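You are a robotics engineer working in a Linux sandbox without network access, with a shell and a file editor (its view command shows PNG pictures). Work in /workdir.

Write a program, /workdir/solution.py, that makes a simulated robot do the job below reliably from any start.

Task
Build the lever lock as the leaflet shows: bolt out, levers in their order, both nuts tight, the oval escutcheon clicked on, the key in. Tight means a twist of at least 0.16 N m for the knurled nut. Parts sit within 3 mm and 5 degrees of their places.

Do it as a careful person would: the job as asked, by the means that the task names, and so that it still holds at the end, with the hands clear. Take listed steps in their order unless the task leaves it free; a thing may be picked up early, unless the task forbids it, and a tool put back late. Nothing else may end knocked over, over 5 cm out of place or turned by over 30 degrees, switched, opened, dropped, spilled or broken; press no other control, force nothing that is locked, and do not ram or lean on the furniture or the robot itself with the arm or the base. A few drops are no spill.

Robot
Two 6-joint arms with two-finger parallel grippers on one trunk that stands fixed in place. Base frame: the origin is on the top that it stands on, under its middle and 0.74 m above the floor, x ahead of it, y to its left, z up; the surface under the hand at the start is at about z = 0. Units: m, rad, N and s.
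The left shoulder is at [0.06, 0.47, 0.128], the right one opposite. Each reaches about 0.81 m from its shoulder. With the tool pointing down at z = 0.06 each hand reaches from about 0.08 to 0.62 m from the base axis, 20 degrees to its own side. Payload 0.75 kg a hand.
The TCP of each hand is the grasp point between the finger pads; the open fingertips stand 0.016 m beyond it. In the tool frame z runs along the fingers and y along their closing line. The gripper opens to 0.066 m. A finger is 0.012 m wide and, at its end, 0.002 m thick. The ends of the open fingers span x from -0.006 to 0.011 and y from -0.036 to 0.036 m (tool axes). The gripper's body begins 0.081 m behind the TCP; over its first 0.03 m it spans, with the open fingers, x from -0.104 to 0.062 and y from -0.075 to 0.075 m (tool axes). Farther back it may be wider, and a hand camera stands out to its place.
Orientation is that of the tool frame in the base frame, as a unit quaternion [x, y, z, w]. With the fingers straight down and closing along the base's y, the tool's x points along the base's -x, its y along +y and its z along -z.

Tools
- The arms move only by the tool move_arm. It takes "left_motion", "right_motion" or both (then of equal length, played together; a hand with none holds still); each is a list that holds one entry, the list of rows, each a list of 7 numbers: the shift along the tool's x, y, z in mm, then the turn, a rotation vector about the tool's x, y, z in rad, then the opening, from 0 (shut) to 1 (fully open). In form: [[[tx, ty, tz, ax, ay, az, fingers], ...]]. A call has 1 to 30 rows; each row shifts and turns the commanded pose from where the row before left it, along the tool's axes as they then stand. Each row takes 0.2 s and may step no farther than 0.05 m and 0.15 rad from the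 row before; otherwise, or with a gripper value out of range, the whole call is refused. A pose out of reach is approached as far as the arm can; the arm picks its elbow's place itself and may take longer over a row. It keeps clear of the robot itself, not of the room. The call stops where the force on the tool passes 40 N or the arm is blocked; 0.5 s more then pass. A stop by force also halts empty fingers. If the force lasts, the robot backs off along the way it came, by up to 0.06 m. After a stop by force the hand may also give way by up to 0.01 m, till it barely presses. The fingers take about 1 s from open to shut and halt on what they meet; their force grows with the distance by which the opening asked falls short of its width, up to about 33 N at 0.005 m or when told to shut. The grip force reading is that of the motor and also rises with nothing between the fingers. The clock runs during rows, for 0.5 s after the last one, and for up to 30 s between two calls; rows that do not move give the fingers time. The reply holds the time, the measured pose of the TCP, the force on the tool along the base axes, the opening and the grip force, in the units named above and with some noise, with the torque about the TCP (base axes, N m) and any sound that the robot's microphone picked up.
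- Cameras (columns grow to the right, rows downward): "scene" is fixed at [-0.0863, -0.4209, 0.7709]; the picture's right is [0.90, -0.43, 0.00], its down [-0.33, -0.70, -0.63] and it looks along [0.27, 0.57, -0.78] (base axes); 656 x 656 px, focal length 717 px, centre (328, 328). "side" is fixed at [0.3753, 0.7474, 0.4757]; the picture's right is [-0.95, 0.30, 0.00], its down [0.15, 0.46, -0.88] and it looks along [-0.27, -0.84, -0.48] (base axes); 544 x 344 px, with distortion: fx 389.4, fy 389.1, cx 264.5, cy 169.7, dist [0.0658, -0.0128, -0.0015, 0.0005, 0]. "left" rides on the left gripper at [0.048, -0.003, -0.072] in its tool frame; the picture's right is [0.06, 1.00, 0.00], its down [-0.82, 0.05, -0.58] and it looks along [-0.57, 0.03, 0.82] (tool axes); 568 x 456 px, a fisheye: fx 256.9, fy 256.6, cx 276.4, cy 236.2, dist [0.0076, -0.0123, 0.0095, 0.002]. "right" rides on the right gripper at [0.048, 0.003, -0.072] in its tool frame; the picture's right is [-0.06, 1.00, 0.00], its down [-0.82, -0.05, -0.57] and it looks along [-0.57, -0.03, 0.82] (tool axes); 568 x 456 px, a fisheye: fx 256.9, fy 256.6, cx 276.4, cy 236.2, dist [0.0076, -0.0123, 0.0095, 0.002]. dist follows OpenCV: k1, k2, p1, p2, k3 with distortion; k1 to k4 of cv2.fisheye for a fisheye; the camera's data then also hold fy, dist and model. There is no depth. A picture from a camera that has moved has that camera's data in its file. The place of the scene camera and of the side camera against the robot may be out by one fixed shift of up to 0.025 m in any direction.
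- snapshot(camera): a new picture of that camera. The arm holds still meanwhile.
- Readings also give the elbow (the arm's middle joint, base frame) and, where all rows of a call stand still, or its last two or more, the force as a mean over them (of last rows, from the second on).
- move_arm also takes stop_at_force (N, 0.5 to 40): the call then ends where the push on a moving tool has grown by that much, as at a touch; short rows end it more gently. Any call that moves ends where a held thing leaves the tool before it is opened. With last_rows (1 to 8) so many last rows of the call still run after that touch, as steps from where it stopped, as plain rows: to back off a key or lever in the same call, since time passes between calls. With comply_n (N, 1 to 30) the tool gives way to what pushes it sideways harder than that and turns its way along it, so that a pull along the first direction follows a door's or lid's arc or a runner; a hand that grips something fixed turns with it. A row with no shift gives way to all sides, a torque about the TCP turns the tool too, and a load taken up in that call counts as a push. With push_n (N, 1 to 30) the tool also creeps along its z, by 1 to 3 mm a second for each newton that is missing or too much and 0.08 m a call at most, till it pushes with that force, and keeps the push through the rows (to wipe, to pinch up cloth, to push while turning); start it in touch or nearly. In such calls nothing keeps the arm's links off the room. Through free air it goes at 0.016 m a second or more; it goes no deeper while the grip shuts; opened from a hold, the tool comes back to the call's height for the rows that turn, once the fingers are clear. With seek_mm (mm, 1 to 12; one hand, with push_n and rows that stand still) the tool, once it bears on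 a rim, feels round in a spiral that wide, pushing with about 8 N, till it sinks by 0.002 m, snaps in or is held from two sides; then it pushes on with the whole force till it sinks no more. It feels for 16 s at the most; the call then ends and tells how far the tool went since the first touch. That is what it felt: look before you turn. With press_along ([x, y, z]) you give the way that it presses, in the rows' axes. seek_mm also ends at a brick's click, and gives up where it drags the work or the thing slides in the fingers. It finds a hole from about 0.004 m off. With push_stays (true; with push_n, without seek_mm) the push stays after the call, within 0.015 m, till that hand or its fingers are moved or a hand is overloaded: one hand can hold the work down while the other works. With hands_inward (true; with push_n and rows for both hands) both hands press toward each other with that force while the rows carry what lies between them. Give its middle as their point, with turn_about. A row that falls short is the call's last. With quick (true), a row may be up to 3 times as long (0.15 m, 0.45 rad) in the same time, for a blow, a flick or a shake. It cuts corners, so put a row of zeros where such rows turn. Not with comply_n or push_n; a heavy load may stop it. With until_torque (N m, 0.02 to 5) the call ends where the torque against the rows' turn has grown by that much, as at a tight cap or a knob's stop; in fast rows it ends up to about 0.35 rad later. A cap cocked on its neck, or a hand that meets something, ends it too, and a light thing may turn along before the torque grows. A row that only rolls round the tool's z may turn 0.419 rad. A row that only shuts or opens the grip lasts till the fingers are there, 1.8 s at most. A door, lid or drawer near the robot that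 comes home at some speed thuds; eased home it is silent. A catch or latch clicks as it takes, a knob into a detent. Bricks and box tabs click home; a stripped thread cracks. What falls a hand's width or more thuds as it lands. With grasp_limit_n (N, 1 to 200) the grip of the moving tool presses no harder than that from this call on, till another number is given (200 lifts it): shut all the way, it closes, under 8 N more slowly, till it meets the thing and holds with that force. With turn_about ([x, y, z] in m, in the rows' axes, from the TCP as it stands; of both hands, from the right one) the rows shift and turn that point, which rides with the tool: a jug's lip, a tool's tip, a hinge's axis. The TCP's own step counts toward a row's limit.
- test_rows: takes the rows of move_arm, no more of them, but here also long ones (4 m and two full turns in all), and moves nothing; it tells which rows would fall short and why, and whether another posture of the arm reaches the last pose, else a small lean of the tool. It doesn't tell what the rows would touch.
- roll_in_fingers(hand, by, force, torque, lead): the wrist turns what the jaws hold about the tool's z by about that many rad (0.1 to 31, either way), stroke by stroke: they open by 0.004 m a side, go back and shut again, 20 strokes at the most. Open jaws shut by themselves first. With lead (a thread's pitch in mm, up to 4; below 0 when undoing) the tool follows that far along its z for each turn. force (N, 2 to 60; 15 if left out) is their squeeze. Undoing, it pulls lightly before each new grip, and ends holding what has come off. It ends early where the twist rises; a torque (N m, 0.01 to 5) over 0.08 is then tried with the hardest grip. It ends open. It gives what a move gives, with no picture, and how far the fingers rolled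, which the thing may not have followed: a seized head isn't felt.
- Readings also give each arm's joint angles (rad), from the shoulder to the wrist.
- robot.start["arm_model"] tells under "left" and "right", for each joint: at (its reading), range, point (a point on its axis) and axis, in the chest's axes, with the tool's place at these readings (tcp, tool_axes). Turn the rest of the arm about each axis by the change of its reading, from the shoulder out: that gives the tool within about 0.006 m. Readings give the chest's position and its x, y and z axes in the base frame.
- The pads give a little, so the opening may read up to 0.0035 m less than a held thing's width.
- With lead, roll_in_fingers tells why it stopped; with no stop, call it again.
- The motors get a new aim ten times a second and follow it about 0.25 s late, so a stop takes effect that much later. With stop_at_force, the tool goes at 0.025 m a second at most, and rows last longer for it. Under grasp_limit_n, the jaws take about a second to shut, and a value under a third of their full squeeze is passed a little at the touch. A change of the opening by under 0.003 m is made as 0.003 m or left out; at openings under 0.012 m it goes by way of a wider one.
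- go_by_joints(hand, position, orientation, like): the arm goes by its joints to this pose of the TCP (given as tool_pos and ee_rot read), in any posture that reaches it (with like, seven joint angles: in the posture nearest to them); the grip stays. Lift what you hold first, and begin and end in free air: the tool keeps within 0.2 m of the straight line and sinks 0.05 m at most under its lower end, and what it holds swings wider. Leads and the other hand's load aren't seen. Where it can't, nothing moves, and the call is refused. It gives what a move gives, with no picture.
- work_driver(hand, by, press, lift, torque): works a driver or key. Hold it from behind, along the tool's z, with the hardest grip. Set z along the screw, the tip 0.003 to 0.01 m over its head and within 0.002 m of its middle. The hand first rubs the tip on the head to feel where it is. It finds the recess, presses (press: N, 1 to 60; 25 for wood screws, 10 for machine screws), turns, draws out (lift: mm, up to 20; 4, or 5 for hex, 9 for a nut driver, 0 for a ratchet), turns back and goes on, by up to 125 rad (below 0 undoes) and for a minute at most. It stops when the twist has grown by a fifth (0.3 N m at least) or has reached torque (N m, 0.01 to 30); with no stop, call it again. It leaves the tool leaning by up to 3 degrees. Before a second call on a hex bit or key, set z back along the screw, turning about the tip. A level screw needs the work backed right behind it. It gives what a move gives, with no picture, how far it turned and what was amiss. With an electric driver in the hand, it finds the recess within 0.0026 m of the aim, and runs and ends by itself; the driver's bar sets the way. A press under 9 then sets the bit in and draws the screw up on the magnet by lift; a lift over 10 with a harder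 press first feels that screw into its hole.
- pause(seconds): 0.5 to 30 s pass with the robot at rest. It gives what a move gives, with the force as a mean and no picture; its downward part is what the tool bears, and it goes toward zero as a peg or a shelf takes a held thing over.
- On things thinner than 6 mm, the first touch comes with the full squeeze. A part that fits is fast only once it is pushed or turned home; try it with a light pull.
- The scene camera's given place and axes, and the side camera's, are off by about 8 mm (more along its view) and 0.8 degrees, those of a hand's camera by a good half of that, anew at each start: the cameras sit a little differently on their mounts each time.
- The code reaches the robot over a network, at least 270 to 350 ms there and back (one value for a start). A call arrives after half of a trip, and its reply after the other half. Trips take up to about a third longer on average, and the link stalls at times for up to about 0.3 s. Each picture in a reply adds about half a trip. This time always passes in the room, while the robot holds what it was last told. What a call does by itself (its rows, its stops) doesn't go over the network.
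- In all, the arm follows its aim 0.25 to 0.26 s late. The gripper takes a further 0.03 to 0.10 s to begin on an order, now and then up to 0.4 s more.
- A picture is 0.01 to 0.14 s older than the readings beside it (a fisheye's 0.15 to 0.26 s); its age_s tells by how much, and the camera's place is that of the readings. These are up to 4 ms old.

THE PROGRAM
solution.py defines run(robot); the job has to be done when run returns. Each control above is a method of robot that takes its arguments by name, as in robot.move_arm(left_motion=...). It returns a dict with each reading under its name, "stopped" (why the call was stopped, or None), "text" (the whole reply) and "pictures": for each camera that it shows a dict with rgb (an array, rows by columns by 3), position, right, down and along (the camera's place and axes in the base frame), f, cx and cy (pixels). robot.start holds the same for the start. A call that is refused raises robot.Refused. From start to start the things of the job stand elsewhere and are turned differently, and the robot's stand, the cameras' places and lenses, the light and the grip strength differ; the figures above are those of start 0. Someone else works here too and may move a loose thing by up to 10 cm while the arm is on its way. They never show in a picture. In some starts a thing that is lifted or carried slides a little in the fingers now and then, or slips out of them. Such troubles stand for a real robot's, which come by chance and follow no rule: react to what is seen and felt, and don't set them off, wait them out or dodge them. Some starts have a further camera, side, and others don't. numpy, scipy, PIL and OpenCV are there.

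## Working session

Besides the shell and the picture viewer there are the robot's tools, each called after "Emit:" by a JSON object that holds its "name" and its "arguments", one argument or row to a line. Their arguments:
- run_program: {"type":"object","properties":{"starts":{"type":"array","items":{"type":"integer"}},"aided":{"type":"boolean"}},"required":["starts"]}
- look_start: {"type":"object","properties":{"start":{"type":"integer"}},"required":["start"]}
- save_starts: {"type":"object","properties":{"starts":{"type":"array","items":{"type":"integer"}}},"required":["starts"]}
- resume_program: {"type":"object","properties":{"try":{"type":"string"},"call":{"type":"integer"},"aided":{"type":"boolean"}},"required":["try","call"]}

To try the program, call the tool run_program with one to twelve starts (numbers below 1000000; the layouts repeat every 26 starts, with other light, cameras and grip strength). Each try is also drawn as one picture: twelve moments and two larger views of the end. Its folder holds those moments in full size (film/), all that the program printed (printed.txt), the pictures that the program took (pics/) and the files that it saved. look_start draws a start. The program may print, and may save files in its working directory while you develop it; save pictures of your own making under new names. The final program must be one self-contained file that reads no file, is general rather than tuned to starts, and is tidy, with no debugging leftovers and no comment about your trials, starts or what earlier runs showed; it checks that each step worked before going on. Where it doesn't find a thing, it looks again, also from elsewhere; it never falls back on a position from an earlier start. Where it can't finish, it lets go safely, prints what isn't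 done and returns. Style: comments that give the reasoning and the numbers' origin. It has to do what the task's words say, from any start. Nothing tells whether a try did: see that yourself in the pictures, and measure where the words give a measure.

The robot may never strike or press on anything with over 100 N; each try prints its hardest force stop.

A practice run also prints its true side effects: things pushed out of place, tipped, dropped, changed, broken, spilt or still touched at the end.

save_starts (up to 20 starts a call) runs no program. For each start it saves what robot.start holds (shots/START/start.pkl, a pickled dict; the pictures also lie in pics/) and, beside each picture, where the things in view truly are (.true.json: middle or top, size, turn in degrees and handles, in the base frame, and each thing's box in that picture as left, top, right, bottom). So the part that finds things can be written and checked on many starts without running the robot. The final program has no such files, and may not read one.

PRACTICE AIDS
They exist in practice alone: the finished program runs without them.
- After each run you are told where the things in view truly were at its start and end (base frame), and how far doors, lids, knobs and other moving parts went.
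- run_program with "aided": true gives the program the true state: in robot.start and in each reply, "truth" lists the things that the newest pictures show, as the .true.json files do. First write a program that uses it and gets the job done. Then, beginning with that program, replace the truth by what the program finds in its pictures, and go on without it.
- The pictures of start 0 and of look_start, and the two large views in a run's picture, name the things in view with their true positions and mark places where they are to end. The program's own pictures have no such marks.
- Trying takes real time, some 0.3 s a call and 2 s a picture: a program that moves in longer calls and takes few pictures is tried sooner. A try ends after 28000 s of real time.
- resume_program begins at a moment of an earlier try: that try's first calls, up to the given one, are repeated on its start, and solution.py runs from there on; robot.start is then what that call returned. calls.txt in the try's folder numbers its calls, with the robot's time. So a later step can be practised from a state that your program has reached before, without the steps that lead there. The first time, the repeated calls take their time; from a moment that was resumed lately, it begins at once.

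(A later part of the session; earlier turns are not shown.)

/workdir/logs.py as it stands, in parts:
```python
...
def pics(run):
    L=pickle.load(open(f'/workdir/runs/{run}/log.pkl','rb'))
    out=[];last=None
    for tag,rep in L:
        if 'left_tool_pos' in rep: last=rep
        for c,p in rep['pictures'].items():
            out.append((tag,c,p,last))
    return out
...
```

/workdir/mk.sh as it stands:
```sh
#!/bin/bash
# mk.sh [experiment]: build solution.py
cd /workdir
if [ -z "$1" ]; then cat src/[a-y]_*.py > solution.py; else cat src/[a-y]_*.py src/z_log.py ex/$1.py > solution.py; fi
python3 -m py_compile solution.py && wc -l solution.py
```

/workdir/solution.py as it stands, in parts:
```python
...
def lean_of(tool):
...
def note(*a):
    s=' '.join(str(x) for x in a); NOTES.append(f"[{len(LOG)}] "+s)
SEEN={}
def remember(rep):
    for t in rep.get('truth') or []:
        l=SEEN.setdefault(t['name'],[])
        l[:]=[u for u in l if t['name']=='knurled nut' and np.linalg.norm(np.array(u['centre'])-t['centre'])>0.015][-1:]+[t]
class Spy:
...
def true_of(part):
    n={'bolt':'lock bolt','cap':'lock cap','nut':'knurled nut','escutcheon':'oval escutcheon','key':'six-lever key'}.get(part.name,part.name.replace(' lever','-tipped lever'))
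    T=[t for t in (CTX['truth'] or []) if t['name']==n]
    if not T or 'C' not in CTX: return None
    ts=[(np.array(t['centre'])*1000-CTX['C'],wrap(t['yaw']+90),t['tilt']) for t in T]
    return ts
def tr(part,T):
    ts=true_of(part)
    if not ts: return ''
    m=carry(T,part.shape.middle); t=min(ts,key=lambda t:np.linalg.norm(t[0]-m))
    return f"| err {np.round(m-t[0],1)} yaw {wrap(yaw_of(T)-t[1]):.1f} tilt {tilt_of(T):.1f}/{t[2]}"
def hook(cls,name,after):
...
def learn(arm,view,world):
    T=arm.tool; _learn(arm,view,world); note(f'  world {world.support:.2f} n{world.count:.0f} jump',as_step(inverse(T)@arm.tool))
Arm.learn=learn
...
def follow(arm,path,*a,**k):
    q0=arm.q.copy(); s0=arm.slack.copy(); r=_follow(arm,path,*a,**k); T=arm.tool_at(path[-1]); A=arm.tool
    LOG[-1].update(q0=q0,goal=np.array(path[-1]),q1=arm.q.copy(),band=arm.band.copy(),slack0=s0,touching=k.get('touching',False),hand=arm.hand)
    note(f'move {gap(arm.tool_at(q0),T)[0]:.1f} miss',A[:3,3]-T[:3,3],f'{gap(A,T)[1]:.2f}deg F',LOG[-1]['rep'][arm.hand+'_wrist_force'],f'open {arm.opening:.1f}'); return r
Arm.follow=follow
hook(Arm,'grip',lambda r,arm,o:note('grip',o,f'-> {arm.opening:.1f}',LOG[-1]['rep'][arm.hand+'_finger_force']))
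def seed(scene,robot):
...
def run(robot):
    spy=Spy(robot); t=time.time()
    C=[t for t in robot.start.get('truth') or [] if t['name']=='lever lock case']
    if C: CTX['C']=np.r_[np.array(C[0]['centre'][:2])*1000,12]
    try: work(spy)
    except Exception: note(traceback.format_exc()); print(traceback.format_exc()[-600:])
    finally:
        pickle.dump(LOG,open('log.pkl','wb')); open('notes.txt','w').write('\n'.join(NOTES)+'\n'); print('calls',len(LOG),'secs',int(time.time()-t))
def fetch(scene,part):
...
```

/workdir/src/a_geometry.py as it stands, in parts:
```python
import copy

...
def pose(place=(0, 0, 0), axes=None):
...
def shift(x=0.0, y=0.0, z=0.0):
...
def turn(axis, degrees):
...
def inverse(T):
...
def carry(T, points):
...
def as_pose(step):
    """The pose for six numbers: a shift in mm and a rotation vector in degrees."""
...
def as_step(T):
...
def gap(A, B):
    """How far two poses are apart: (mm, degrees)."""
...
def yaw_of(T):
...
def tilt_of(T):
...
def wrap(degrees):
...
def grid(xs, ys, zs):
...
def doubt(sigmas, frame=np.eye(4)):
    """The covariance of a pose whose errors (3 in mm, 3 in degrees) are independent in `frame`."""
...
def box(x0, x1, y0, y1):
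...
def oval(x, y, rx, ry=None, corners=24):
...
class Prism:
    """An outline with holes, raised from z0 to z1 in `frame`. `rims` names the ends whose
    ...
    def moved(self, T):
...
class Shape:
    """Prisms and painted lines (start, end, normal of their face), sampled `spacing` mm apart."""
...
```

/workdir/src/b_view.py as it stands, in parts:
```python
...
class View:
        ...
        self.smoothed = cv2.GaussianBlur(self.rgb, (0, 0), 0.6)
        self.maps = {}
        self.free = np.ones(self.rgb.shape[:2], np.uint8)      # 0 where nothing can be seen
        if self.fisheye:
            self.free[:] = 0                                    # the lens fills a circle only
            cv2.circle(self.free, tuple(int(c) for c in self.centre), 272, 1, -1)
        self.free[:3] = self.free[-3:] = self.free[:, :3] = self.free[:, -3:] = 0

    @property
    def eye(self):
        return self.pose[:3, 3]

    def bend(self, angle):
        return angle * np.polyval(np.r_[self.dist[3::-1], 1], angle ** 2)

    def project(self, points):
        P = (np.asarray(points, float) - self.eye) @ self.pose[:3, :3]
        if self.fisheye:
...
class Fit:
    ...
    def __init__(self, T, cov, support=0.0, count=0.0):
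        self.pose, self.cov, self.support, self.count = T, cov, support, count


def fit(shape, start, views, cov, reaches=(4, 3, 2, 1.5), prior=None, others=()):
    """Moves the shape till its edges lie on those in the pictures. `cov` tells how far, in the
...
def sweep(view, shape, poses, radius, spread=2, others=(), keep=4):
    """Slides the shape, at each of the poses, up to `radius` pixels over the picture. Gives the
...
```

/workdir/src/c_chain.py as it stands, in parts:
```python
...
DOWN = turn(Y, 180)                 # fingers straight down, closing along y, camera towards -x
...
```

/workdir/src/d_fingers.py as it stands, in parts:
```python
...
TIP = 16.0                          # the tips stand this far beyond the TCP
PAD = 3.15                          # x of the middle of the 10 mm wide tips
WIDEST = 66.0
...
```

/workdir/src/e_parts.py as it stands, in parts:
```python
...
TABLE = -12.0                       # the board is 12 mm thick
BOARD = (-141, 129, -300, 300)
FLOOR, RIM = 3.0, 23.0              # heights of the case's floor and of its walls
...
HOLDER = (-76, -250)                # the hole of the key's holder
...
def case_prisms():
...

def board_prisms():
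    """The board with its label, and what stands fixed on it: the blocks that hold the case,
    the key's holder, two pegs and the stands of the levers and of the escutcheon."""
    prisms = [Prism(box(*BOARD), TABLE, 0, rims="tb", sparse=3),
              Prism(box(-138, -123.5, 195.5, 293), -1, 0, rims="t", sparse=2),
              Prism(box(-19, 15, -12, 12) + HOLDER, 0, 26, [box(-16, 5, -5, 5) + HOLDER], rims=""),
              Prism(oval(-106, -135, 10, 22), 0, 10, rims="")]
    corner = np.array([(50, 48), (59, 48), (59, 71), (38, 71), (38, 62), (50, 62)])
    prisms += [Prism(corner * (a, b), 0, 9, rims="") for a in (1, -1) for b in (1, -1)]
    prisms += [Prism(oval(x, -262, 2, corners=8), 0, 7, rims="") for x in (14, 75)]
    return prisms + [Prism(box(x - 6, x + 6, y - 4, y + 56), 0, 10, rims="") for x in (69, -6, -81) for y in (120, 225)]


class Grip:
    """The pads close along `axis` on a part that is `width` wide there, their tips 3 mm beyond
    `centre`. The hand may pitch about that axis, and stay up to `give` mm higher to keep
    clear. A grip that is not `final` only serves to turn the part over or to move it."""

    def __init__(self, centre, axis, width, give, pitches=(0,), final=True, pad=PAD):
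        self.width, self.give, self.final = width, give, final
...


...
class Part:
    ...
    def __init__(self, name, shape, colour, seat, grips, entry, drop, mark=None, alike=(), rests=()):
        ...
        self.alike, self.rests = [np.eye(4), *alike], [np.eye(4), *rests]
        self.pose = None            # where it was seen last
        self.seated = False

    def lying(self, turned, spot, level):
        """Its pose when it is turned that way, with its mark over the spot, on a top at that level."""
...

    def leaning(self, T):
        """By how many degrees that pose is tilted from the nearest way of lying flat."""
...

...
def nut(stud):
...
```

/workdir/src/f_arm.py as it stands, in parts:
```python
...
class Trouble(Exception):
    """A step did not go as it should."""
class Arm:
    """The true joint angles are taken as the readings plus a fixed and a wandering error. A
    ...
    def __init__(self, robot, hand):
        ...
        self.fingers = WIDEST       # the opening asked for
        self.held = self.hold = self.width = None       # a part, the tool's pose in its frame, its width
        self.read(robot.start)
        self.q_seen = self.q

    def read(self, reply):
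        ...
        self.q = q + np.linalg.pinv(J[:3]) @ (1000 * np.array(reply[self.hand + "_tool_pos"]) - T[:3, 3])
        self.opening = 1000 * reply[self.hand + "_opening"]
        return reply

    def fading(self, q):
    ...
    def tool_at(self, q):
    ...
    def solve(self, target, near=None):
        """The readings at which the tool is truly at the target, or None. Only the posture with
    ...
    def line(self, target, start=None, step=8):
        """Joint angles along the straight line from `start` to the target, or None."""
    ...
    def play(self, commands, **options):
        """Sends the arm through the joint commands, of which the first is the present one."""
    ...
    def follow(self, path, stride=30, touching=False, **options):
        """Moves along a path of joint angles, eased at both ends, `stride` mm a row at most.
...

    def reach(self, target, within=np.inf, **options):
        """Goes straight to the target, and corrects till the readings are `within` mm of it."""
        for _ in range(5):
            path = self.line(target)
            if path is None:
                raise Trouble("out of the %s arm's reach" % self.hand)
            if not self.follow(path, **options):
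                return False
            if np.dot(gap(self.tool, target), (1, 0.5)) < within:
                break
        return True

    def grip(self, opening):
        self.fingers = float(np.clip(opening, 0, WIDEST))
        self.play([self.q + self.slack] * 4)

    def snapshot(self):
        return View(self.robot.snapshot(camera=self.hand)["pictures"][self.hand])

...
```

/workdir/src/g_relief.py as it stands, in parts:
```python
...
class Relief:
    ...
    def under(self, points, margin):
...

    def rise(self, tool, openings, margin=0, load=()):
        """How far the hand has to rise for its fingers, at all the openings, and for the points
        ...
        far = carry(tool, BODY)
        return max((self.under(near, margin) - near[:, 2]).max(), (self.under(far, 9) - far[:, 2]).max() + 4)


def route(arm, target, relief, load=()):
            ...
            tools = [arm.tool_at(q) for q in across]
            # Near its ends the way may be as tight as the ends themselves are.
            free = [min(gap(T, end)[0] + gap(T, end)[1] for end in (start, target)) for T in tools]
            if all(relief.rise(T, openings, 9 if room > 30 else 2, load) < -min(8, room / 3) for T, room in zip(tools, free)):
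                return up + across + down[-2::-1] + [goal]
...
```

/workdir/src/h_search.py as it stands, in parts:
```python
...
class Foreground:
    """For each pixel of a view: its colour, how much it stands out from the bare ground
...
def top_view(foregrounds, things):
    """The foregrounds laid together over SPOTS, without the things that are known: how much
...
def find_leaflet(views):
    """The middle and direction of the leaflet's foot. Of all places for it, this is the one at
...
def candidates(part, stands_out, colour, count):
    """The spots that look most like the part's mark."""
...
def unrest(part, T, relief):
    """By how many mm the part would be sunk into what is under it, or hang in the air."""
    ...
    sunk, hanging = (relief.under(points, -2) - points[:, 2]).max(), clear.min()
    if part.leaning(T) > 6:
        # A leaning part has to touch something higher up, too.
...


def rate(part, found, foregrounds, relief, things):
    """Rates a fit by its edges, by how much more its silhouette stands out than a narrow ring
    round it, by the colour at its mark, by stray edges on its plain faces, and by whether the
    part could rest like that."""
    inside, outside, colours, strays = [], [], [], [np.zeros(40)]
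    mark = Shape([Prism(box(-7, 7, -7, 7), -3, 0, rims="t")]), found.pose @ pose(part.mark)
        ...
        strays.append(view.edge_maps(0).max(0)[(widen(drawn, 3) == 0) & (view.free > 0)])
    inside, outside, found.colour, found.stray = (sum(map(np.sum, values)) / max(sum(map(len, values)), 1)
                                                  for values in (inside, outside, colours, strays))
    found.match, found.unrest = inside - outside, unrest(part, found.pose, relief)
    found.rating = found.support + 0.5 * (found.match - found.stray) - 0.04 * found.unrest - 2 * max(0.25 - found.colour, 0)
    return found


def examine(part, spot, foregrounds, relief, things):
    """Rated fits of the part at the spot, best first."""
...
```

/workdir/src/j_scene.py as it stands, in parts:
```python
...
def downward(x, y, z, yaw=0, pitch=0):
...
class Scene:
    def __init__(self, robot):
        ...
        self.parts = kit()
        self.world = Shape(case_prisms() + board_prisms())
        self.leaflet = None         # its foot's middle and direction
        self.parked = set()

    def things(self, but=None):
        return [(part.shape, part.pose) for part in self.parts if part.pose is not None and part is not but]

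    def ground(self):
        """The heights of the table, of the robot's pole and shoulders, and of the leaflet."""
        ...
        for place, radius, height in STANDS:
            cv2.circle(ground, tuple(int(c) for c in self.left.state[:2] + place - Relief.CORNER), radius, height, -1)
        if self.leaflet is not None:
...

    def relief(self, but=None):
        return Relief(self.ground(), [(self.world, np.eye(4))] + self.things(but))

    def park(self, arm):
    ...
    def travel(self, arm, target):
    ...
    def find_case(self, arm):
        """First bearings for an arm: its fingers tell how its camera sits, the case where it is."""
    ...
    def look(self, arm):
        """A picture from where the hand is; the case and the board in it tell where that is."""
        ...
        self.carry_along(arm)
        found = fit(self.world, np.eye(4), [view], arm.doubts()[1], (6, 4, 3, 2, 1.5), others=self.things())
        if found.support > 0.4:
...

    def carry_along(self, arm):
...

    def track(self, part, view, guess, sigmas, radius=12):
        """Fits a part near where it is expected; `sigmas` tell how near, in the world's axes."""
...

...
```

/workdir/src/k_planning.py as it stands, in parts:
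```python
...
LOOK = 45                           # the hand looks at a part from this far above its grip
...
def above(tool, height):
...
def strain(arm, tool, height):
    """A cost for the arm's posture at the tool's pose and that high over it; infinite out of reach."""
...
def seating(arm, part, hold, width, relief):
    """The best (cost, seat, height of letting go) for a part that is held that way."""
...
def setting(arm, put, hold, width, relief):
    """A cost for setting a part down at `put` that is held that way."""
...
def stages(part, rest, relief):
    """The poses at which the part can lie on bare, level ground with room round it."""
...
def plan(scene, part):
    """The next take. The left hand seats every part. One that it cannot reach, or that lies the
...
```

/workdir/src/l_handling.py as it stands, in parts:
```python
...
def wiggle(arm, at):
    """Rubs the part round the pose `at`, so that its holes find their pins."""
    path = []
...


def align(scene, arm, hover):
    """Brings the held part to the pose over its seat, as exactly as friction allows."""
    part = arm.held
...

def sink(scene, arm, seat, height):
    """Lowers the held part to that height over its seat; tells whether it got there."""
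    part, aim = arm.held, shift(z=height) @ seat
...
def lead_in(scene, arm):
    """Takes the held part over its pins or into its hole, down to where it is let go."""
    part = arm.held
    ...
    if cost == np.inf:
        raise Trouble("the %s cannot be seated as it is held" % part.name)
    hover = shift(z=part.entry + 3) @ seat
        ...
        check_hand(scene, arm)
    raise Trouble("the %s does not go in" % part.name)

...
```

```bash
cd /workdir && python3 - <<'EOF'
# ---------------- parts
p='src/e_parts.py'; s=open(p).read()
a=s.index('def board_prisms'); b=s.index('class Grip')
s=s[:a]+'''def fixture_prisms():
    """The case, the blocks that hold it, the key's holder and the board's label."""
    corner = np.array([(50, 48), (59, 48), (59, 71), (38, 71), (38, 62), (50, 62)])
    return case_prisms() + [Prism(corner * (a, b), 0, 9, rims="") for a in (1, -1) for b in (1, -1)] + [
        Prism(box(-19, 15, -12, 12) + HOLDER, 0, 26, [box(-16, 5, -5, 5) + HOLDER], rims=""),
        Prism(box(-138, -123.5, 195.5, 293), -1, 0, rims="t", sparse=2)]


def board_prisms():
    """The board, two pegs, and the stands of the escutcheon and of the levers."""
    return [Prism(box(*BOARD), TABLE, 0, rims="tb", sparse=3), Prism(oval(-106, -135, 10, 22), 0, 10, rims=""),
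            *(Prism(oval(x, -262, 2, corners=8), 0, 7, rims="") for x in (14, 75)),
            *(Prism(box(x - 6, x + 6, y - 4, y + 56), 0, 10, rims="") for x in (69, -6, -81) for y in (120, 225))]


'''+s[b:]
a=s.index('    def leaning(self, T):'); b=s.index('    @property\n    def middle')
s=s[:a]+'''    def nearest_rest(self, T):
        """What is left of that pose once the nearest way of lying flat is taken out of it."""
        return min((T @ alike @ inverse(rest) for rest in self.rests for alike in self.alike), key=tilt_of)

    def levelled(self, T):
        """That pose; if it is within 4 degrees of lying flat, it is made to lie quite flat."""
        left, middle = self.nearest_rest(T), pose(carry(T, self.shape.middle))
        return middle @ turn(np.cross(left[:3, 2], Z), tilt_of(left)) @ inverse(middle) @ T if tilt_of(left) < 4 else T

    def apart(self, A, B):
        """How far two poses of it differ: (mm, degrees)."""
        middle = pose(self.shape.middle)
        return min((gap(A @ alike @ middle, B @ middle) for alike in self.alike), key=lambda both: both[1])

'''+s[b:]
s=s.replace("        self.seated = False\n","")
open(p,'w').write(s)

# ---------------- search
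p='src/h_search.py'; s=open(p).read()
s=s.replace("if part.leaning(T) > 6:","if tilt_of(part.nearest_rest(T)) > 6:")
s=s.replace('''    inside, outside, found.colour, found.stray = (sum(map(np.sum, values)) / max(sum(map(len, values)), 1)
                                                  for values in (inside, outside, colours, strays))
    found.match, found.unrest = inside - outside, unrest(part, found.pose, relief)
    found.rating = found.support + 0.5 * (found.match - found.stray) - 0.04 * found.unrest - 2 * max(0.25 - found.colour, 0)
    return found
''','''    inside, outside, colour, stray = (sum(map(np.sum, values)) / max(sum(map(len, values)), 1)
                                      for values in (inside, outside, colours, strays))
    found.rating = (found.support + 0.5 * (inside - outside - stray) - 2 * max(0.25 - colour, 0)
                    - 0.04 * unrest(part, found.pose, relief))
    return found
''')
s=s.replace('''    part could rest like that."""''','''    part could rest like that. A part rates 0.65 to 1.2, an empty place below 0.45."""''')
open(p,'w').write(s)
p='src/b_view.py'; s=open(p).read()
s=s.replace('''        self.pose, self.cov, self.support, self.count = T, cov, support, count
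''','''        self.pose, self.cov, self.support, self.count = T, cov, support, count
        self.rating = support
''')
open(p,'w').write(s)

# ---------------- arm
p='src/f_arm.py'; s=open(p).read()
a=s.index('    def reach(self'); b=s.index('    def snapshot')
s=s[:a]+'''    def reach(self, target, within=np.inf, tries=4, **options):
        """Goes straight to the target, and corrects till the readings are `within` mm of it;
        height and turn count half. Friction leaves about 1 mm, so the tries are limited."""
        for _ in range(tries):
            path = self.line(target)
            if path is None:
                raise Trouble("out of the %s arm's reach" % self.hand)
            if not self.follow(path, **options):
                raise Trouble("the %s hand was stopped" % self.hand)
            tool = self.tool
            if np.linalg.norm([*(tool - target)[:3, 3] * (1, 1, 0.5), 0.5 * gap(tool, target)[1]]) < within:
                break

    def grip(self, opening):
        self.fingers = float(np.clip(opening, 0, WIDEST))
        self.play([self.q + self.slack] * 4)

    @property
    def holds(self):
        """Whether the part is still between the pads, which give by up to 3.5 mm."""
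        return self.held is not None and abs(self.opening + 1 - self.width) < 5

'''+s[b:]
s=s.replace('''        self.held = self.hold = self.width = None       # a part, the tool's pose in its frame, its width
''','''        self.held = self.hold = self.width = None       # a part, the tool's pose in its frame, its width
        self.anchor = None          # that pose as it was first seen, or last seen to change
''')
open(p,'w').write(s)

# ---------------- relief
p='src/g_relief.py'; s=open(p).read()
s=s.replace('''    def rise(self, tool, openings, margin=0, load=()):''','''    def rise(self, tool, openings, margin=0, load=(), floor=TABLE):''')
s=s.replace('''        return max((self.under(near, margin) - near[:, 2]).max(), (self.under(far, 9) - far[:, 2]).max() + 4)''',
'''        return max((np.maximum(self.under(near, margin), floor) - near[:, 2]).max(), (self.under(far, 9) - far[:, 2]).max() + 4)''')
s=s.replace('''            # Near its ends the way may be as tight as the ends themselves are.
''','''            # Near its ends the way may be as tight as the ends themselves are. Far from them it
            # stays over any low part, in case that is not where it was seen.
''')
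s=s.replace('''            if all(relief.rise(T, openings, 9 if room > 30 else 2, load) < -min(8, room / 3) for T, room in zip(tools, free)):''',
'''            if all(relief.rise(T, openings, 9 if room > 30 else 2, load, 20 if room > 60 else TABLE) < -min(8, room / 3)
                   for T, room in zip(tools, free)):''')
open(p,'w').write(s)

# ---------------- scene
p='src/j_scene.py'; s=open(p).read()
s=s.replace('''        self.world = Shape(case_prisms() + board_prisms())
        self.leaflet = None         # its foot's middle and direction
        self.parked = set()

    def things(self, but=None):
        return [(part.shape, part.pose) for part in self.parts if part.pose is not None and part is not but]
''','''        self.fixtures = Shape(fixture_prisms())
        self.world = Shape(fixture_prisms() + board_prisms())
        self.leaflet = None         # its foot's middle and direction
        self.parked = set()

    def loose(self, but=None):
        return [(part.shape, part.pose) for part in self.parts if part.pose is not None and part is not but]

    def things(self, but=None):
        """All that may hide a part."""
        return [(self.fixtures, np.eye(4))] + self.loose(but)
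''')
s=s.replace("self.left.state[:2] + place","self.right.state[:2] + place")
s=s.replace("[(self.world, np.eye(4))] + self.things(but))","[(self.world, np.eye(4))] + self.loose(but))")
s=s.replace("(6, 4, 3, 2, 1.5), others=self.things())","(6, 4, 3, 2, 1.5), others=self.loose())")
a=s.index('    def track(self')
s=s[:a]+'''    def track(self, part, views, guess, sigmas, radius=12):
        """Fits a part near where it is expected; `sigmas` tell how near, in the world's axes."""
        others, middle = self.things(part), pose(part.shape.middle)
        cov = doubt(sigmas, middle @ pose(axes=guess[:3, :3].T))
        turns = [guess @ middle @ turn(guess[2, :3], a * sigmas[5]) @ inverse(middle) for a in (-1, 0, 1)]
        starts = [guess] + [T for _, T in sweep(views[-1], part.shape, turns, radius, others=others, keep=2)]
        return max((fit(part.shape, T, views, cov, prior=guess, others=others) for T in starts), key=lambda f: f.support)

    def fix(self, part):
        """Makes a seated part one of the fixed things by which the hands take their bearings."""
        prisms = [prism.moved(part.seat) for prism in part.shape.prisms]
        self.fixtures, self.world = Shape(self.fixtures.prisms + prisms), Shape(self.world.prisms + prisms)
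        part.pose = None
'''
open(p,'w').write(s)
EOF
cat > src/l_finding.py <<'EOF'

# --------------------------------------------------------------------------------------
# Finding the parts
# --------------------------------------------------------------------------------------

# From these places (x, y, pitch), 180 mm up, the hand cameras cover the board and its surroundings.
LOOKOUTS = {"right": [(110, -195, 0), (130, -310, 0), (-60, -250, 10)],
            "left": [(140, -10, 0), (140, 170, 0), (-60, 160, 8)]}
PLAUSIBLE = 0.5                     # the least rating at which a part is taken to be there


def overlook(scene, arm, offset=(0, 0, 0)):
    """Pictures from the arm's lookouts, all shifted by the offset."""
    views = []
    for x, y, pitch in LOOKOUTS[arm.hand]:
        tool = shift(*offset) @ downward(x, y, 180, 0, pitch)
        if arm.solve(tool) is not None and scene.relief().rise(tool, (WIDEST,), 9) < -8:
            arm.fingers = WIDEST
            scene.travel(arm, tool)
            views.append(scene.look(arm))
    return views


def looks(scene, spot, height):
    """Yields pictures of the spot from that high over it, each from another side."""
    relief, sides = scene.relief(), []
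    for arm in scene.arms:
        options = []
        for yaw, pitch in grid(range(-180, 180, 30), (0, 15, 30), [0])[:, :2]:
            # The camera stands 40 mm aside, as flat metal glares when it is seen from straight above.
            tool = pose(spot) @ downward(0, 0, 0, yaw, pitch) @ shift(-8, 0, -height)
            cost = strain(arm, tool, 0)
            if cost < 6 and relief.rise(tool, (WIDEST,), 9) < -8:
                options.append((cost + pitch / 15 + abs(arm.solve(tool)[5] - arm.q[5]), yaw, tool))
        for _, yaw, tool in sorted(options, key=lambda option: option[0]):
            if all(abs(wrap(yaw - side)) > 75 for side in sides):
                sides.append(yaw)
                arm.fingers = WIDEST
                scene.travel(arm, tool)
                yield scene.look(arm)


def search(scene, part, foregrounds, empty=()):
    """Gives the part the likeliest pose in the foregrounds away from the `empty` spots, or none.
    Places at which known things lie are tried last: it may have fallen on one of them."""
    part.pose, best = None, PLAUSIBLE
    relief, things = scene.relief(), scene.things()
    for known in (things, []):
        for spot in candidates(part, *top_view(foregrounds, known), 6):
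            for found in examine(part, spot, foregrounds, relief, things)[:1]:
                middle = carry(found.pose, part.shape.middle)
                if found.rating > best and all(np.linalg.norm(middle - other) > 12 for other in empty):
                    part.pose, best = part.levelled(found.pose), found.rating
            if best > (PLAUSIBLE if part.name == "key" else 0.9):
                break
        if part.pose is not None:
            return


def survey(scene):
    """Finds the case, the leaflet and, roughly, all parts. Those that are the most distinct come
    first, so that they are not taken for others."""
    views = []
    for arm in (scene.right, scene.left):
        views += [scene.find_case(arm)] + overlook(scene, arm)
    scene.leaflet = find_leaflet(views)
    foregrounds = [Foreground(view, scene.ground()) for view in views]
    order = ("cap", "lever", "bolt", "escutcheon", "block", "nut", "key", "comb")
    for part in sorted(scene.parts, key=lambda part: order.index(part.name.split()[-1])):
        search(scene, part, foregrounds)


def inspect(scene, part):
    """Looks closely at where the part is thought to be, from more sides till it is clear how it
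    lies. Tells whether it is there."""
    spot, foregrounds, best = carry(part.pose, part.mark), [], None
    for view in itertools.islice(looks(scene, part.middle, 62), 3):
        foregrounds.append(Foreground(view, scene.ground()))
        best, *others = examine(part, spot, foregrounds, scene.relief(part), scene.things(part))
        rival = max((other.rating for other in others if part.apart(other.pose, best.pose)[1] > 30), default=0)
        if best.rating > max(rival + 0.1, PLAUSIBLE + 0.1) or (best.rating < PLAUSIBLE and len(foregrounds) > 1):
            break
    if best is None or best.rating < PLAUSIBLE:
        return False
    part.pose = part.levelled(best.pose)
    return True


def find(scene, part):
    """Makes sure where the part is: by a close look at where it was seen last, else by pictures
    of all round there, else by pictures of the whole table, taken from new places each time."""
    empty = [] if part.pose is None else [part.middle]
    if empty and inspect(scene, part):
        return
    for offset in [None] * len(empty) + [(0, 0, -20), (-35, 40, 0), (30, -45, 20)]:
        if offset is None:
            views = list(itertools.islice(looks(scene, empty[0], 150), 3))
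        else:
            views, empty = [view for arm in (scene.right, scene.left) for view in overlook(scene, arm, offset)], []
        foregrounds = [Foreground(view, scene.ground()) for view in views]
        for _ in range(3 if views else 0):
            search(scene, part, foregrounds, empty)
            if part.pose is None:
                break
            if stands_in_holder(part) or inspect(scene, part):
                return
            empty.append(part.middle)
    part.pose = None
    raise Trouble("the %s was not found" % part.name)


def stands_in_holder(part):
    return part.name == "key" and part.pose is not None and np.linalg.norm(part.pose[:2, 3] - HOLDER) < 10
EOF
git mv 2>/dev/null; mv src/l_handling.py old/l_handling_v1.py
cat > src/m_handling.py <<'EOF'

# --------------------------------------------------------------------------------------
# Handling
# --------------------------------------------------------------------------------------

# How far a part may be from where it is expected: mm along and degrees about x, y and z.
AT_REST = (5, 5, 2, 1.5, 1.5, 6)
JUST_SEEN = (1.5, 1.5, 1.5, 1, 1, 2)
ON_ITS_PINS = (0.5, 0.5, 4, 2, 2, 3)
IN_HAND = (1, 0.7, 1, 1, 2, 1.5)        # in the tool's axes, at the pads
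SLID = (6, 1, 6, 3, 10, 3)


def check_hand(scene, arm):
    """Sees how the part sits in the fingers. It is taken to sit as before, unless it is seen
    clearly better once it has slid between the pads or swung about them."""
    part = arm.held
    if not arm.holds:
        raise Trouble("the %s slipped out of the fingers" % part.name)
    view, others = scene.look(arm), scene.things(part)
    pads, prior = arm.tool @ shift(PAD, 0, TIP - 3), arm.tool @ inverse(arm.anchor)
    firm, loose = (doubt(sigmas, inverse(prior) @ pads) for sigmas in (IN_HAND, SLID))
    found = fit(part.shape, part.pose, [view], firm, prior=prior, others=others)
    swings = [pads @ turn(Y, angle) @ inverse(pads) @ part.pose for angle in range(-30, 31, 5)]
    for _, T in sweep(view, part.shape, swings, 24, others=others, keep=3):
        other = fit(part.shape, T, [view], loose, prior=prior, others=others)
        if other.support > found.support + 0.06:
            found, arm.anchor = other, inverse(other.pose) @ arm.tool
    part.pose, arm.hold = found.pose, inverse(found.pose) @ arm.tool


def check_place(scene, arm, part, sigmas, radius):
    """Sees where exactly the part lies under the hand; gives by how much (mm, degrees) that differs."""
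    view = scene.look(arm)
    found = scene.track(part, [view], part.pose, sigmas, radius)
    if rate(part, found, [Foreground(view, scene.ground())], scene.relief(part), scene.things(part)).rating < PLAUSIBLE - 0.1:
        raise Trouble("the %s is not where it was" % part.name)
    before, part.pose = part.pose, part.levelled(found.pose)
    return part.apart(before, part.pose)


def pick(scene, part, take):
    arm = take.arm
    part.pose, arm.fingers = part.pose @ take.alike, take.opening
    for _ in range(3):
        scene.travel(arm, above(part.pose @ take.hold, LOOK))
        if max(check_place(scene, arm, part, AT_REST, 24)) < 8:
            break
    arm.reach(above(part.pose @ take.hold, 12), 2.5)
    check_place(scene, arm, part, JUST_SEEN, 8)
    arm.reach(part.pose @ take.hold, 1.1, stride=6)
    # The pads will centre the part between them and turn it square to them.
    miss = as_step(inverse(part.pose @ take.hold) @ arm.tool)
    arm.grip(0)
    arm.held, arm.width = part, take.grip.width
    arm.hold = arm.anchor = take.hold @ as_pose(miss * (1, 0, 1, 0, 1, 0))
    if not arm.holds:
        raise Trouble("the grip missed the " + part.name)
    arm.reach(above(arm.tool, 40 if stands_in_holder(part) else 20), stride=8)
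    check_hand(scene, arm)
    arm.anchor = arm.hold


def withdraw(scene, arm, height=35):
    """Takes the empty hand straight up."""
    arm.held, target = None, above(arm.tool, height)
    arm.reach(target if arm.line(target) else above(arm.tool, height / 2), 5, stride=10)


def let_go(scene, arm, spare):
    scene.carry_along(arm)
    arm.grip(arm.width + spare)
    withdraw(scene, arm)
    arm.grip(WIDEST)


def set_down(scene, arm, put):
    part = arm.held
    scene.travel(arm, above(put @ arm.hold, 12))
    check_hand(scene, arm)
    tool = put @ arm.hold
    arm.reach(above(tool, 5), 1.5)
    arm.reach(above(tool, max(scene.relief(part).rise(tool, (arm.width - 3, arm.width + 10)), -1)), stride=3, touching=True)
    let_go(scene, arm, 10)
    part.pose = put


def fetch(scene, part, in_doubt):
    """Gets the part into the left hand, held so that it can be seated."""
    for _ in range(7):
        if in_doubt or part.pose is None or (len(part.rests) > 1 and not stands_in_holder(part)):
            find(scene, part)
        take = plan(scene, part)
        pick(scene, part, take)
        if take.put is None:
            return
        set_down(scene, take.arm, take.put)
        in_doubt = False
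    raise Trouble("the %s does not come to lie upright" % part.name)


def wiggle(arm, at):
    """Rubs the part round the pose `at`, so that its holes find their pins."""
    path = []
    for a in np.linspace(0, 6 * np.pi, 28):
        size = np.sin(a / 6) ** 2 + 0.4 * (0 < a < 18)
        path.append(arm.solve(at @ shift(size * np.cos(a), size * np.sin(a)) @ turn(Z, 0.7 * size * np.sin(0.6 * a)) @ arm.hold, arm.q))
    if all(q is not None for q in path):
        arm.follow(path, stride=1.3, touching=True)


def align(scene, arm, hover):
    """Brings the held part to the pose over its seat, as exactly as friction allows."""
    for _ in range(3):
        arm.reach(hover @ arm.hold, 0.8)
        check_hand(scene, arm)
        off = as_step(inverse(hover) @ arm.held.pose)
        if np.hypot(*off[:2]) < 0.9 and np.abs(off[3:]).max() < 1:
            return


def sink(scene, arm, seat, height):
    """Lowers the held part to that height over its seat; tells whether it got there."""
    part, aim = arm.held, shift(z=height) @ seat
    arm.reach(aim @ arm.hold, stride=4, touching=True)
    for tries_left in (2, 1, 0):
        check_hand(scene, arm)
        off = as_step(inverse(aim) @ part.pose)
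        if off[2] < 1.5 and np.hypot(*off[3:5]) < 3:
            return True
        if tries_left:
            wiggle(arm, shift(z=-1.5) @ aim)
    return False


def lead_in(scene, arm):
    """Takes the held part over its pins or into its hole, down to where it is let go."""
    part = arm.held
    for _ in range(5):
        cost, seat, drop = seating(arm, part, arm.hold, arm.width, scene.relief(part))
        if cost == np.inf:
            raise Trouble("the %s cannot be seated as it is held" % part.name)
        hover = shift(z=part.entry + 3) @ seat
        if max(gap(part.pose, hover)) > 8:
            scene.travel(arm, shift(z=5) @ hover @ arm.hold)
            check_hand(scene, arm)
        align(scene, arm, hover)
        if part.name == "nut":      # it only goes as far as the thread's start
            drop = part.entry - 2
        heights = [h for h in (part.entry - 7, part.entry - 16) if h > drop + 3] + [drop]
        if all(sink(scene, arm, seat, height) for height in heights):
            return seat, drop
        arm.reach(shift(z=hover[2, 3] - part.pose[2, 3]) @ arm.tool, 3, stride=6)
        check_hand(scene, arm)
    raise Trouble("the %s does not go in" % part.name)


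def put_away(scene, arm):
    """After trouble: frees the hand, and sets down what it still holds as well as it can."""
    part = arm.held
    scene.carry_along(arm)
    if arm.holds:
        arm.reach(above(arm.tool, max(RIM + 20 - carry(part.pose, part.shape.corners)[:, 2].min(), 1)), 5, stride=8)
        check_hand(scene, arm)
        relief = scene.relief(part)
        puts = [shift(*HOLDER)] if part.name == "key" else [put for rest in part.rests for put in stages(part, rest, relief)]
        set_down(scene, arm, min(puts, key=lambda put: setting(arm, put, arm.hold, arm.width, relief) + gap(put, part.pose)[1] / 30))
    elif arm not in scene.parked:
        if part:                    # it will have fallen straight down
            part.pose = part.lying(part.pose, carry(part.pose, part.mark), scene.relief(part).under(part.middle[None], 0)[0])
        arm.held = None
        arm.grip(max(arm.opening + 4, arm.fingers))
        withdraw(scene, arm, max(70 - arm.tool[2, 3], 5))
EOF
cat > src/n_steps.py <<'EOF'

# --------------------------------------------------------------------------------------
# The leaflet's steps
# --------------------------------------------------------------------------------------

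PITCH = 1.0                         # of the studs' thread, mm
TWIST = 0.25                        # N m; 0.16 is asked for, and the reading is good to about 0.05


def check_seat(scene, arm, part, seat, high=1.5):
    """Makes sure that the part is down in its place; if one picture leaves doubt, by more."""
    views = []
    for view in itertools.chain([scene.look(arm)], itertools.islice(looks(scene, carry(seat, part.shape.middle), 62), 2)):
        views.append(view)
        found = scene.track(part, views, seat, ON_ITS_PINS, 8)
        part.pose, off = found.pose, as_step(inverse(seat) @ found.pose)
        if found.support > 0.45 and np.hypot(*off[:2]) < 1.8 and off[2] < high and np.abs(off[3:]).max() < 4:
            part.pose = seat
            return
    raise Trouble("the %s is not down in its place" % part.name)


def insert(scene, arm, part):
    seat, drop = lead_in(scene, arm)
    if part.name == "bolt":
        # The levers' gates only go over its stump if it is right out, with its slot's end at the pivot.
        arm.reach(shift(0, 1.5, drop) @ seat @ arm.hold, stride=2, touching=True)
    let_go(scene, arm, 3)
    check_seat(scene, arm, part, seat)


def screw_on(scene, arm, nut):
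    """Rolls the nut down its stud, about six turns, till it has twice held against the twist."""
    seat, _ = lead_in(scene, arm)
    arm.held, held_against = None, 0
    for _ in range(8):
        reply = arm.read(scene.robot.roll_in_fingers(hand=arm.hand, by=20, force=15, lead=PITCH, torque=TWIST))
        arm.fingers, arm.slack = arm.opening, np.zeros(6)
        guess = shift(z=max(nut.pose[2, 3] - seat[2, 3] - reply["fingers rolled"] * PITCH / (2 * np.pi), 0)) @ seat
        nut.pose = scene.track(nut, [scene.look(arm)], guess, ON_ITS_PINS, 8).pose
        held_against = held_against + 1 if "torque asked for" in (reply["stopped"] or "") else 0
        if held_against == 2:
            break
        # The hand wanders a little with each stroke, so it is set true again.
        axis = shift(z=nut.pose[2, 3] - seat[2, 3]) @ seat
        arm.reach(axis @ turn(Z, yaw_of(inverse(axis) @ arm.tool @ DOWN)) @ nut.grips[0].holds[0] @ turn(Z, 0), 1.0, stride=4)
    withdraw(scene, arm)
    arm.grip(WIDEST)
    check_seat(scene, arm, nut, seat)
    if held_against < 2:
        raise Trouble("the nut does not come tight")


def click_on(scene, arm, part):
    """Lays the escutcheon into its rim and presses it with the shut fingers, across its slot."""
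    seat, _ = lead_in(scene, arm)
    let_go(scene, arm, 3)
    check_seat(scene, arm, part, seat, 2.5)
    tips = [seat @ downward(0, 0, 3, yaw) @ shift(-PAD, 0, -TIP) for yaw in (90, -90)]
    tool = min(tips, key=lambda T: strain(arm, T, 30) + gap(T, arm.tool)[1] / 90)
    arm.grip(0)
    for aside in (0, 0, 8, -8):
        scene.travel(arm, above(shift(aside) @ tool, 12))
        scene.look(arm)
        arm.reach(above(shift(aside) @ tool, 2), 0.8)
        for force in (10, 18, 24, 30):
            reply = arm.play([arm.q] * 9, push_n=force)
            if reply.get("heard") in ("snap", "click"):
                break
        # The push has left the command far below the tool, so it takes a few moves to come off.
        arm.slack = np.zeros(6)
        arm.reach(above(tool, 30), 5, stride=15)
        if reply.get("heard") in ("snap", "click"):
            arm.grip(WIDEST)
            return check_seat(scene, arm, part, seat)
    raise Trouble("the escutcheon does not click on")


def assemble(scene, part):
    """One step, begun anew from wherever the part has got to if something goes wrong."""
    finish = {"nut": screw_on, "escutcheon": click_on}.get(part.name, insert)
    for attempt in range(6):
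        try:
            for arm in scene.arms if attempt else ():
                put_away(scene, arm)
            fetch(scene, part, attempt > 0)
            finish(scene, scene.left, part)
            return True
        except Trouble as trouble:
            print("Trouble:", trouble)
    return False


def run(robot):
    scene = Scene(robot)
    to_do = list(scene.parts)
    try:
        survey(scene)
        while to_do and assemble(scene, to_do[0]):
            part = to_do.pop(0)
            if part.name == "cap":
                scene.fix(part)
    except (Trouble, robot.Refused) as trouble:
        print("Trouble:", trouble)
    for arm in scene.arms:
        try:
            put_away(scene, arm)
            scene.park(arm)
        except (Trouble, robot.Refused) as trouble:
            print("Trouble:", trouble)
    print("Not done: " + ", ".join(part.name for part in to_do) if to_do else "The lock is built.")
EOF
sed -i 's/^import copy$/import copy\nimport itertools/' src/a_geometry.py
```

```text
(no output)
```

```bash
cd /workdir && python3 - <<'EOF'
p='src/f_arm.py'; s=open(p).read()
a=s.index('    def reach(self'); b=s.index('    def grip(self')
s=s[:a]+'''    def reach(self, target, within=np.inf, **options):
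        """Goes straight to the target, and corrects till the readings are `within` mm of it; height
        and turn count half. It stops trying when something is in the way. Gives what is left."""
        miss = np.inf
        for _ in range(4):
            path = self.line(target)
            if path is None:
                raise Trouble("out of the %s arm's reach" % self.hand)
            if not self.follow(path, **options):
                raise Trouble("the %s hand was stopped" % self.hand)
            tool, before = self.tool, miss
            miss = np.linalg.norm([*(tool - target)[:3, 3] * (1, 1, 0.5), 0.5 * gap(tool, target)[1]])
            if miss < within or miss > max(0.8 * before, 2.5):
                break
        return miss

'''+s[b:]
s=s.replace('''        self.read(robot.start)
''','''        self.heard = ""
        self.read(robot.start)
''')
s=s.replace('''        self.opening = 1000 * reply[self.hand + "_opening"]
''','''        self.opening = 1000 * reply[self.hand + "_opening"]
        self.heard += str(reply.get("heard") or "")
''')
open(p,'w').write(s)
p='src/h_search.py'; s=open(p).read()
s=s.replace("inside, outside, colours, strays = [], [], [], [np.zeros(40)]","inside, outside, colours, strays = [], [], [np.full(10, 0.3)], [np.zeros(40)]")
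open(p,'w').write(s)
p='src/e_parts.py'; s=open(p).read()
s=s.replace('''        self.pose = None            # where it was seen last
''','''        self.pose = None            # where it was seen last
        self.placed = False         # on or in the lock, though perhaps not yet fast
''')
open(p,'w').write(s)
p='src/m_handling.py'; s=open(p).read()
a=s.index('def check_place'); b=s.index('    # The pads will centre')
s=s[:a]+'''def check_place(scene, arm, part, first):
    """Sees where exactly the part lies under the hand; gives by how much (mm, degrees) that differs."""
    view = scene.look(arm)
    found = scene.track(part, [view], part.pose, *((AT_REST, 24) if first else (JUST_SEEN, 8)))
    if first:
        rate(part, found, [Foreground(view, scene.ground())], scene.relief(part), scene.things(part))
    if found.rating < PLAUSIBLE - 0.1:
        raise Trouble("the %s is not where it was" % part.name)
    before, part.pose = part.pose, part.levelled(found.pose)
    return part.apart(before, part.pose)


def pick(scene, part, take):
    arm = take.arm
    part.pose, arm.fingers = part.pose @ take.alike, take.opening
    for _ in range(3):
        scene.travel(arm, above(part.pose @ take.hold, LOOK))
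        if max(check_place(scene, arm, part, True)) < 8:
            break
    arm.reach(above(part.pose @ take.hold, 12), 2.2)
    check_place(scene, arm, part, False)
    if arm.reach(part.pose @ take.hold, 1.0, stride=6) > 3:
        raise Trouble("the fingers do not get down beside the " + part.name)
'''+s[b:]
open(p,'w').write(s)
p='src/n_steps.py'; s=open(p).read()
a=s.index('def check_seat'); b=s.index('def run(')
s=s[:a]+'''def check_seat(scene, part, high=1.5):
    """Makes sure that the part is down in its place; if one picture leaves doubt, by more."""
    seat = min((part.seat @ alike for alike in part.alike), key=lambda T: gap(T, part.pose)[1])
    views = []
    for view in itertools.chain([scene.look(scene.left)], looks(scene, carry(seat, part.shape.middle), 62)):
        views.append(view)
        found = scene.track(part, views, seat, ON_ITS_PINS, 8)
        part.pose, off = found.pose, as_step(inverse(seat) @ found.pose)
        part.placed = found.support > 0.45 and np.hypot(*off[:2]) < 1.8 and off[2] < high and np.abs(off[3:]).max() < 4
        if part.placed:
            part.pose = seat
            return
        if len(views) == 3:
            break
    raise Trouble("the %s is not down in its place" % part.name)


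def place(scene, part):
    """From the left hand into the lock. A nut stays in the fingers, on top of its stud."""
    arm = scene.left
    seat, drop = lead_in(scene, arm)
    arm.heard = ""
    if part.name == "nut":
        arm.held, part.placed = None, True
        return
    if part.name == "bolt":
        # The levers' gates only go over its stump if it is right out, with its slot's end at the pivot.
        arm.reach(shift(0, 1.5, drop) @ seat @ arm.hold, stride=2, touching=True)
    let_go(scene, arm, 3)
    # The escutcheon stands 1 mm proud till it is clicked on.
    check_seat(scene, part, 2.5 if part.name == "escutcheon" else 1.5)


def screw_down(scene, nut):
    """Rolls the nut down its stud, about six turns, till it has twice held against the twist."""
    arm, held_against = scene.left, 0
    for _ in range(6):
        # The hand wanders a little with each stroke, so it is set true on the stud before each call.
        on_stud = shift(z=nut.pose[2, 3] - nut.seat[2, 3]) @ nut.seat
        tool = on_stud @ turn(Z, yaw_of(arm.tool @ DOWN)) @ nut.grips[0].holds[0]
        if gap(arm.tool, tool)[0] > 10:
            arm.fingers = nut.grips[0].width + 12
            scene.travel(arm, above(tool, 15))
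        if arm.fingers > 0:
            arm.reach(tool, 1.0, stride=4)
        reply = arm.read(scene.robot.roll_in_fingers(hand=arm.hand, by=20, force=15, lead=PITCH, torque=TWIST))
        arm.fingers, arm.slack = arm.opening, np.zeros(6)
        sunk = min(reply["fingers rolled"] * PITCH / (2 * np.pi), on_stud[2, 3] - nut.seat[2, 3])
        found = scene.track(nut, [scene.look(arm)], shift(z=-sunk) @ on_stud, ON_ITS_PINS, 8)
        nut.pose, nut.placed = found.pose, found.support > 0.4
        if not nut.placed:
            raise Trouble("the nut has come off its stud")
        held_against = held_against + 1 if "torque asked for" in (reply["stopped"] or "") else 0
        if held_against == 2:
            withdraw(scene, arm)
            arm.grip(WIDEST)
            try:
                return check_seat(scene, nut)
            finally:                # it is on its thread, whatever is seen
                nut.placed = True
    raise Trouble("the nut does not come tight")


def click_on(scene, part):
    """Presses the escutcheon with the shut fingers, whose tips bridge its slot, till it snaps in."""
    arm = scene.left
    tips = [part.seat @ downward(0, 0, 3, yaw) @ shift(-PAD, 0, -TIP) for yaw in (90, -90)]
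    tool = min(tips, key=lambda T: strain(arm, T, 30) + gap(T, arm.tool)[1] / 90)
    arm.grip(0)
    for aside in (0, 6, -6):
        if "snap" in arm.heard:
            break
        scene.travel(arm, above(shift(aside) @ tool, 12))
        scene.look(arm)
        arm.reach(above(shift(aside) @ tool, 2), 0.8)
        for force in (10, 18, 24, 30):
            if "snap" not in arm.heard:
                arm.play([arm.q] * 9, push_n=force)
        # The push has left the command far below the tool, so it takes a few moves to come off.
        arm.slack = np.zeros(6)
        arm.reach(above(tool, 35), 5, stride=15)
    arm.grip(WIDEST)
    check_seat(scene, part, 2.5)
    if "snap" not in arm.heard:
        raise Trouble("the escutcheon does not click on")


def assemble(scene, part):
    """One step, taken up again from wherever the part has got to if something goes wrong."""
    for attempt in range(6):
        try:
            for arm in scene.arms if attempt else ():
                put_away(scene, arm)
            if not part.placed:
                fetch(scene, part, attempt > 0)
                place(scene, part)
            if part.name == "nut":
                screw_down(scene, part)
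            if part.name == "escutcheon":
                click_on(scene, part)
            return True
        except Trouble as trouble:
            print("Trouble:", trouble)
    return False


'''+s[b:]
open(p,'w').write(s)
EOF
cat > src/z_log.py <<'EOF'
import pickle,time,traceback
np.set_printoptions(precision=2, suppress=True, linewidth=170)
LOG=[]; NOTES=[]; CTX={'tag':'','t0':time.time()}
def note(*a):
    s=' '.join(str(x) for x in a); NOTES.append(f"[{len(LOG)}] "+s)
_print=print
def print(*a): note('PRINT',*a); _print(f'[{len(LOG)}]',*a)
class Spy:
    def __init__(s,r): s.r=r; s.start=r.start; s.Refused=r.Refused; s.n=0; CTX['truth']=r.start.get('truth')
    def __getattr__(s,k):
        f=getattr(s.r,k)
        def call(**a):
            t=time.time(); rep=f(**a); s.n+=1
            e={kk:v for kk,v in rep.items() if kk!='pictures'}
            e['pictures']={c:{**p,'rgb':cv2.imencode('.png',p['rgb'])[1]} for c,p in rep['pictures'].items()}
            LOG.append(dict(kind=k,args=a,rep=e,tag=CTX['tag'],t0=t-CTX['t0'],t1=time.time()-CTX['t0']))
            if k=='snapshot': CTX['truth']=rep.get('truth')
            if rep.get('stopped'): note('STOPPED',k,rep['stopped'])
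            if rep.get('heard'): note('HEARD',rep['heard'])
            if k=='roll_in_fingers': note('rolled',rep.get('fingers rolled'),rep.get('strokes'))
            if 'push_n' in a: note('push',a['push_n'],rep['left_tool_pos'],rep['left_mean force'])
            return rep
        return call
def true_of(part):
    n={'bolt':'lock bolt','cap':'lock cap','nut':'knurled nut','escutcheon':'oval escutcheon','key':'six-lever key'}.get(part.name,part.name.replace(' lever','-tipped lever'))
    T=[t for t in (CTX['truth'] or []) if t['name']==n]
    if not T or 'C' not in CTX: return None
    return [(np.array(t['centre'])*1000-CTX['C'],wrap(t['yaw']+90),t['tilt']) for t in T]
def tr(part,T):
    ts=true_of(part)
    if not ts or T is None: return ''
    m=carry(T,part.shape.middle); t=min(ts,key=lambda t:np.linalg.norm(t[0]-m))
    return f"| err {np.round(m-t[0],1)} yaw {wrap(yaw_of(T)-t[1]):.1f} tilt {tilt_of(T):.1f}/{t[2]}"
def where(part): return 'None' if part.pose is None else f'{np.round(part.middle,1)} y{yaw_of(part.pose):.0f} t{tilt_of(part.pose):.0f}'
def hook(cls,name,after,before=None):
    f=getattr(cls,name) if isinstance(cls,type) else cls[name]
    def g(*a,**k):
        if before: before(*a,**k)
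        r=f(*a,**k)
        if after: after(r,*a,**k)
        return r
    if isinstance(cls,type): setattr(cls,name,g)
    else: cls[name]=g
G=globals()
def _look(view,scene,arm):
    LOG[-1].update(cam=view.pose.copy(),tool=arm.tool,opening=arm.opening,hand=arm.hand,mount=arm.mount,q=arm.q.copy(),parts=[None if p.pose is None else p.pose.copy() for p in scene.parts],fits=[],leaflet=scene.leaflet,state=arm.state.copy(),hold=arm.hold if arm.held else None)
hook(Scene,'look',_look); hook(Scene,'find_case',_look)
_learn=Arm.learn
def learn(arm,view,world):
    T=arm.tool; _learn(arm,view,world); note(f'  world {world.support:.2f} n{world.count:.0f} jump',as_step(inverse(T)@arm.tool))
Arm.learn=learn
def keep(scene,part,T,s):
    for e in LOG[::-1]:
        if 'fits' in e: e['fits'].append((scene.parts.index(part),T.copy(),s)); break
def _track(f,scene,part,view,guess,*a,**k):
    keep(scene,part,f.pose,f.support)
    note(f'  track {part.name} {f.support:.2f} n{f.count:.0f} d',as_step(inverse(guess)@f.pose),tr(part,f.pose))
hook(Scene,'track',_track)
_fit=fit
def fit(*a,**k):
    f=_fit(*a,**k); CTX.setdefault('fits',[]).append(f); del CTX['fits'][:-6]; return f
def _hand(r,scene,arm):
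    p=arm.held; f=[f for f in CTX['fits'] if f.pose is p.pose][0]; keep(scene,p,p.pose,f.support)
    note(f'  hand {p.name} {f.support:.2f} n{f.count:.0f}','SLID' if arm.anchor is not CTX['anchor'] else '','d',as_step(inverse(CTX['hold'])@arm.hold),'seat',as_step(inverse(p.seat)@p.pose),tr(p,p.pose))
hook(G,'check_hand',_hand,lambda scene,arm:CTX.update(hold=arm.hold,anchor=arm.anchor))
def _examine(fs,part,spot,F,*a):
    note(f'  examine {part.name} at',np.round(spot),len(F),[(float(round(f.rating,2)),int(tilt_of(f.pose))) for f in fs[:4]],tr(part,fs[0].pose if fs else None))
hook(G,'examine',_examine)
hook(G,'search',lambda r,scene,part,*a:note('search',part.name,where(part)))
hook(G,'inspect',lambda r,scene,part:(note('inspect',part.name,r,where(part)),r and keep(scene,part,part.pose,1)))
_rate=rate
def rate(*a):
    f=_rate(*a); CTX['rating']=f.rating; return f
hook(G,'check_place',lambda r,scene,arm,part,first:first and note(f'  rating {CTX["rating"]:.2f}'))
hook(G,'plan',lambda t,scene,part:note('take',t.arm.hand,f'{t.cost:.1f} lean {lean_of(part.pose@t.alike@t.hold):.0f}',as_step(t.hold),t.opening,None if t.put is None else as_step(t.put),f'{time.time()-CTX["tp"]:.1f}s'),lambda *a:CTX.update(tp=time.time()))
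hook(G,'seating',None)
for _n in ('pick','set_down','lead_in','wiggle','check_seat','screw_down','click_on','put_away','find'): hook(G,_n,None,lambda *a,_n=_n,**k:note('--',_n))
def _assemble(scene,part):
    CTX['tag']=part.name; note('=====',part.name,int(time.time()-CTX['t0']),'s')
    if len(LOG): open('notes.txt','w').write('\n'.join(NOTES)+'\n')
hook(G,'assemble',None,_assemble)
_follow=Arm.follow
def follow(arm,path,*a,**k):
    q0=arm.q.copy(); s0=arm.slack.copy(); r=_follow(arm,path,*a,**k); T=arm.tool_at(path[-1]); A=arm.tool
    LOG[-1].update(q0=q0,goal=np.array(path[-1]),q1=arm.q.copy(),band=arm.band.copy(),slack0=s0,touching=k.get('touching',False),hand=arm.hand)
    note(f'move {gap(arm.tool_at(q0),T)[0]:.1f} miss',A[:3,3]-T[:3,3],f'{gap(A,T)[1]:.2f}deg F',LOG[-1]['rep'][arm.hand+'_wrist_force'],f'open {arm.opening:.1f}'); return r
Arm.follow=follow
hook(Arm,'grip',lambda r,arm,o:note('grip',round(o,1),f'-> {arm.opening:.1f}',LOG[-1]['rep'][arm.hand+'_finger_force']))
work=run
def run(robot):
    spy=Spy(robot); t=CTX['t0']=time.time()
    C=[t for t in robot.start.get('truth') or [] if t['name']=='lever lock case']
    if C: CTX['C']=np.r_[np.array(C[0]['centre'][:2])*1000,12]
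    try: work(spy)
    except Exception: note(traceback.format_exc()); _print(traceback.format_exc()[-700:])
    finally:
        pickle.dump(LOG,open('log.pkl','wb')); open('notes.txt','w').write('\n'.join(NOTES)+'\n'); _print('calls',len(LOG),'secs',int(time.time()-t))
EOF
echo "" > ex/full.py; ./mk.sh full; python3 -m pyflakes solution.py 2>&1 | head
```

```text
2004 solution.py
python3.13: No module named pyflakes
```

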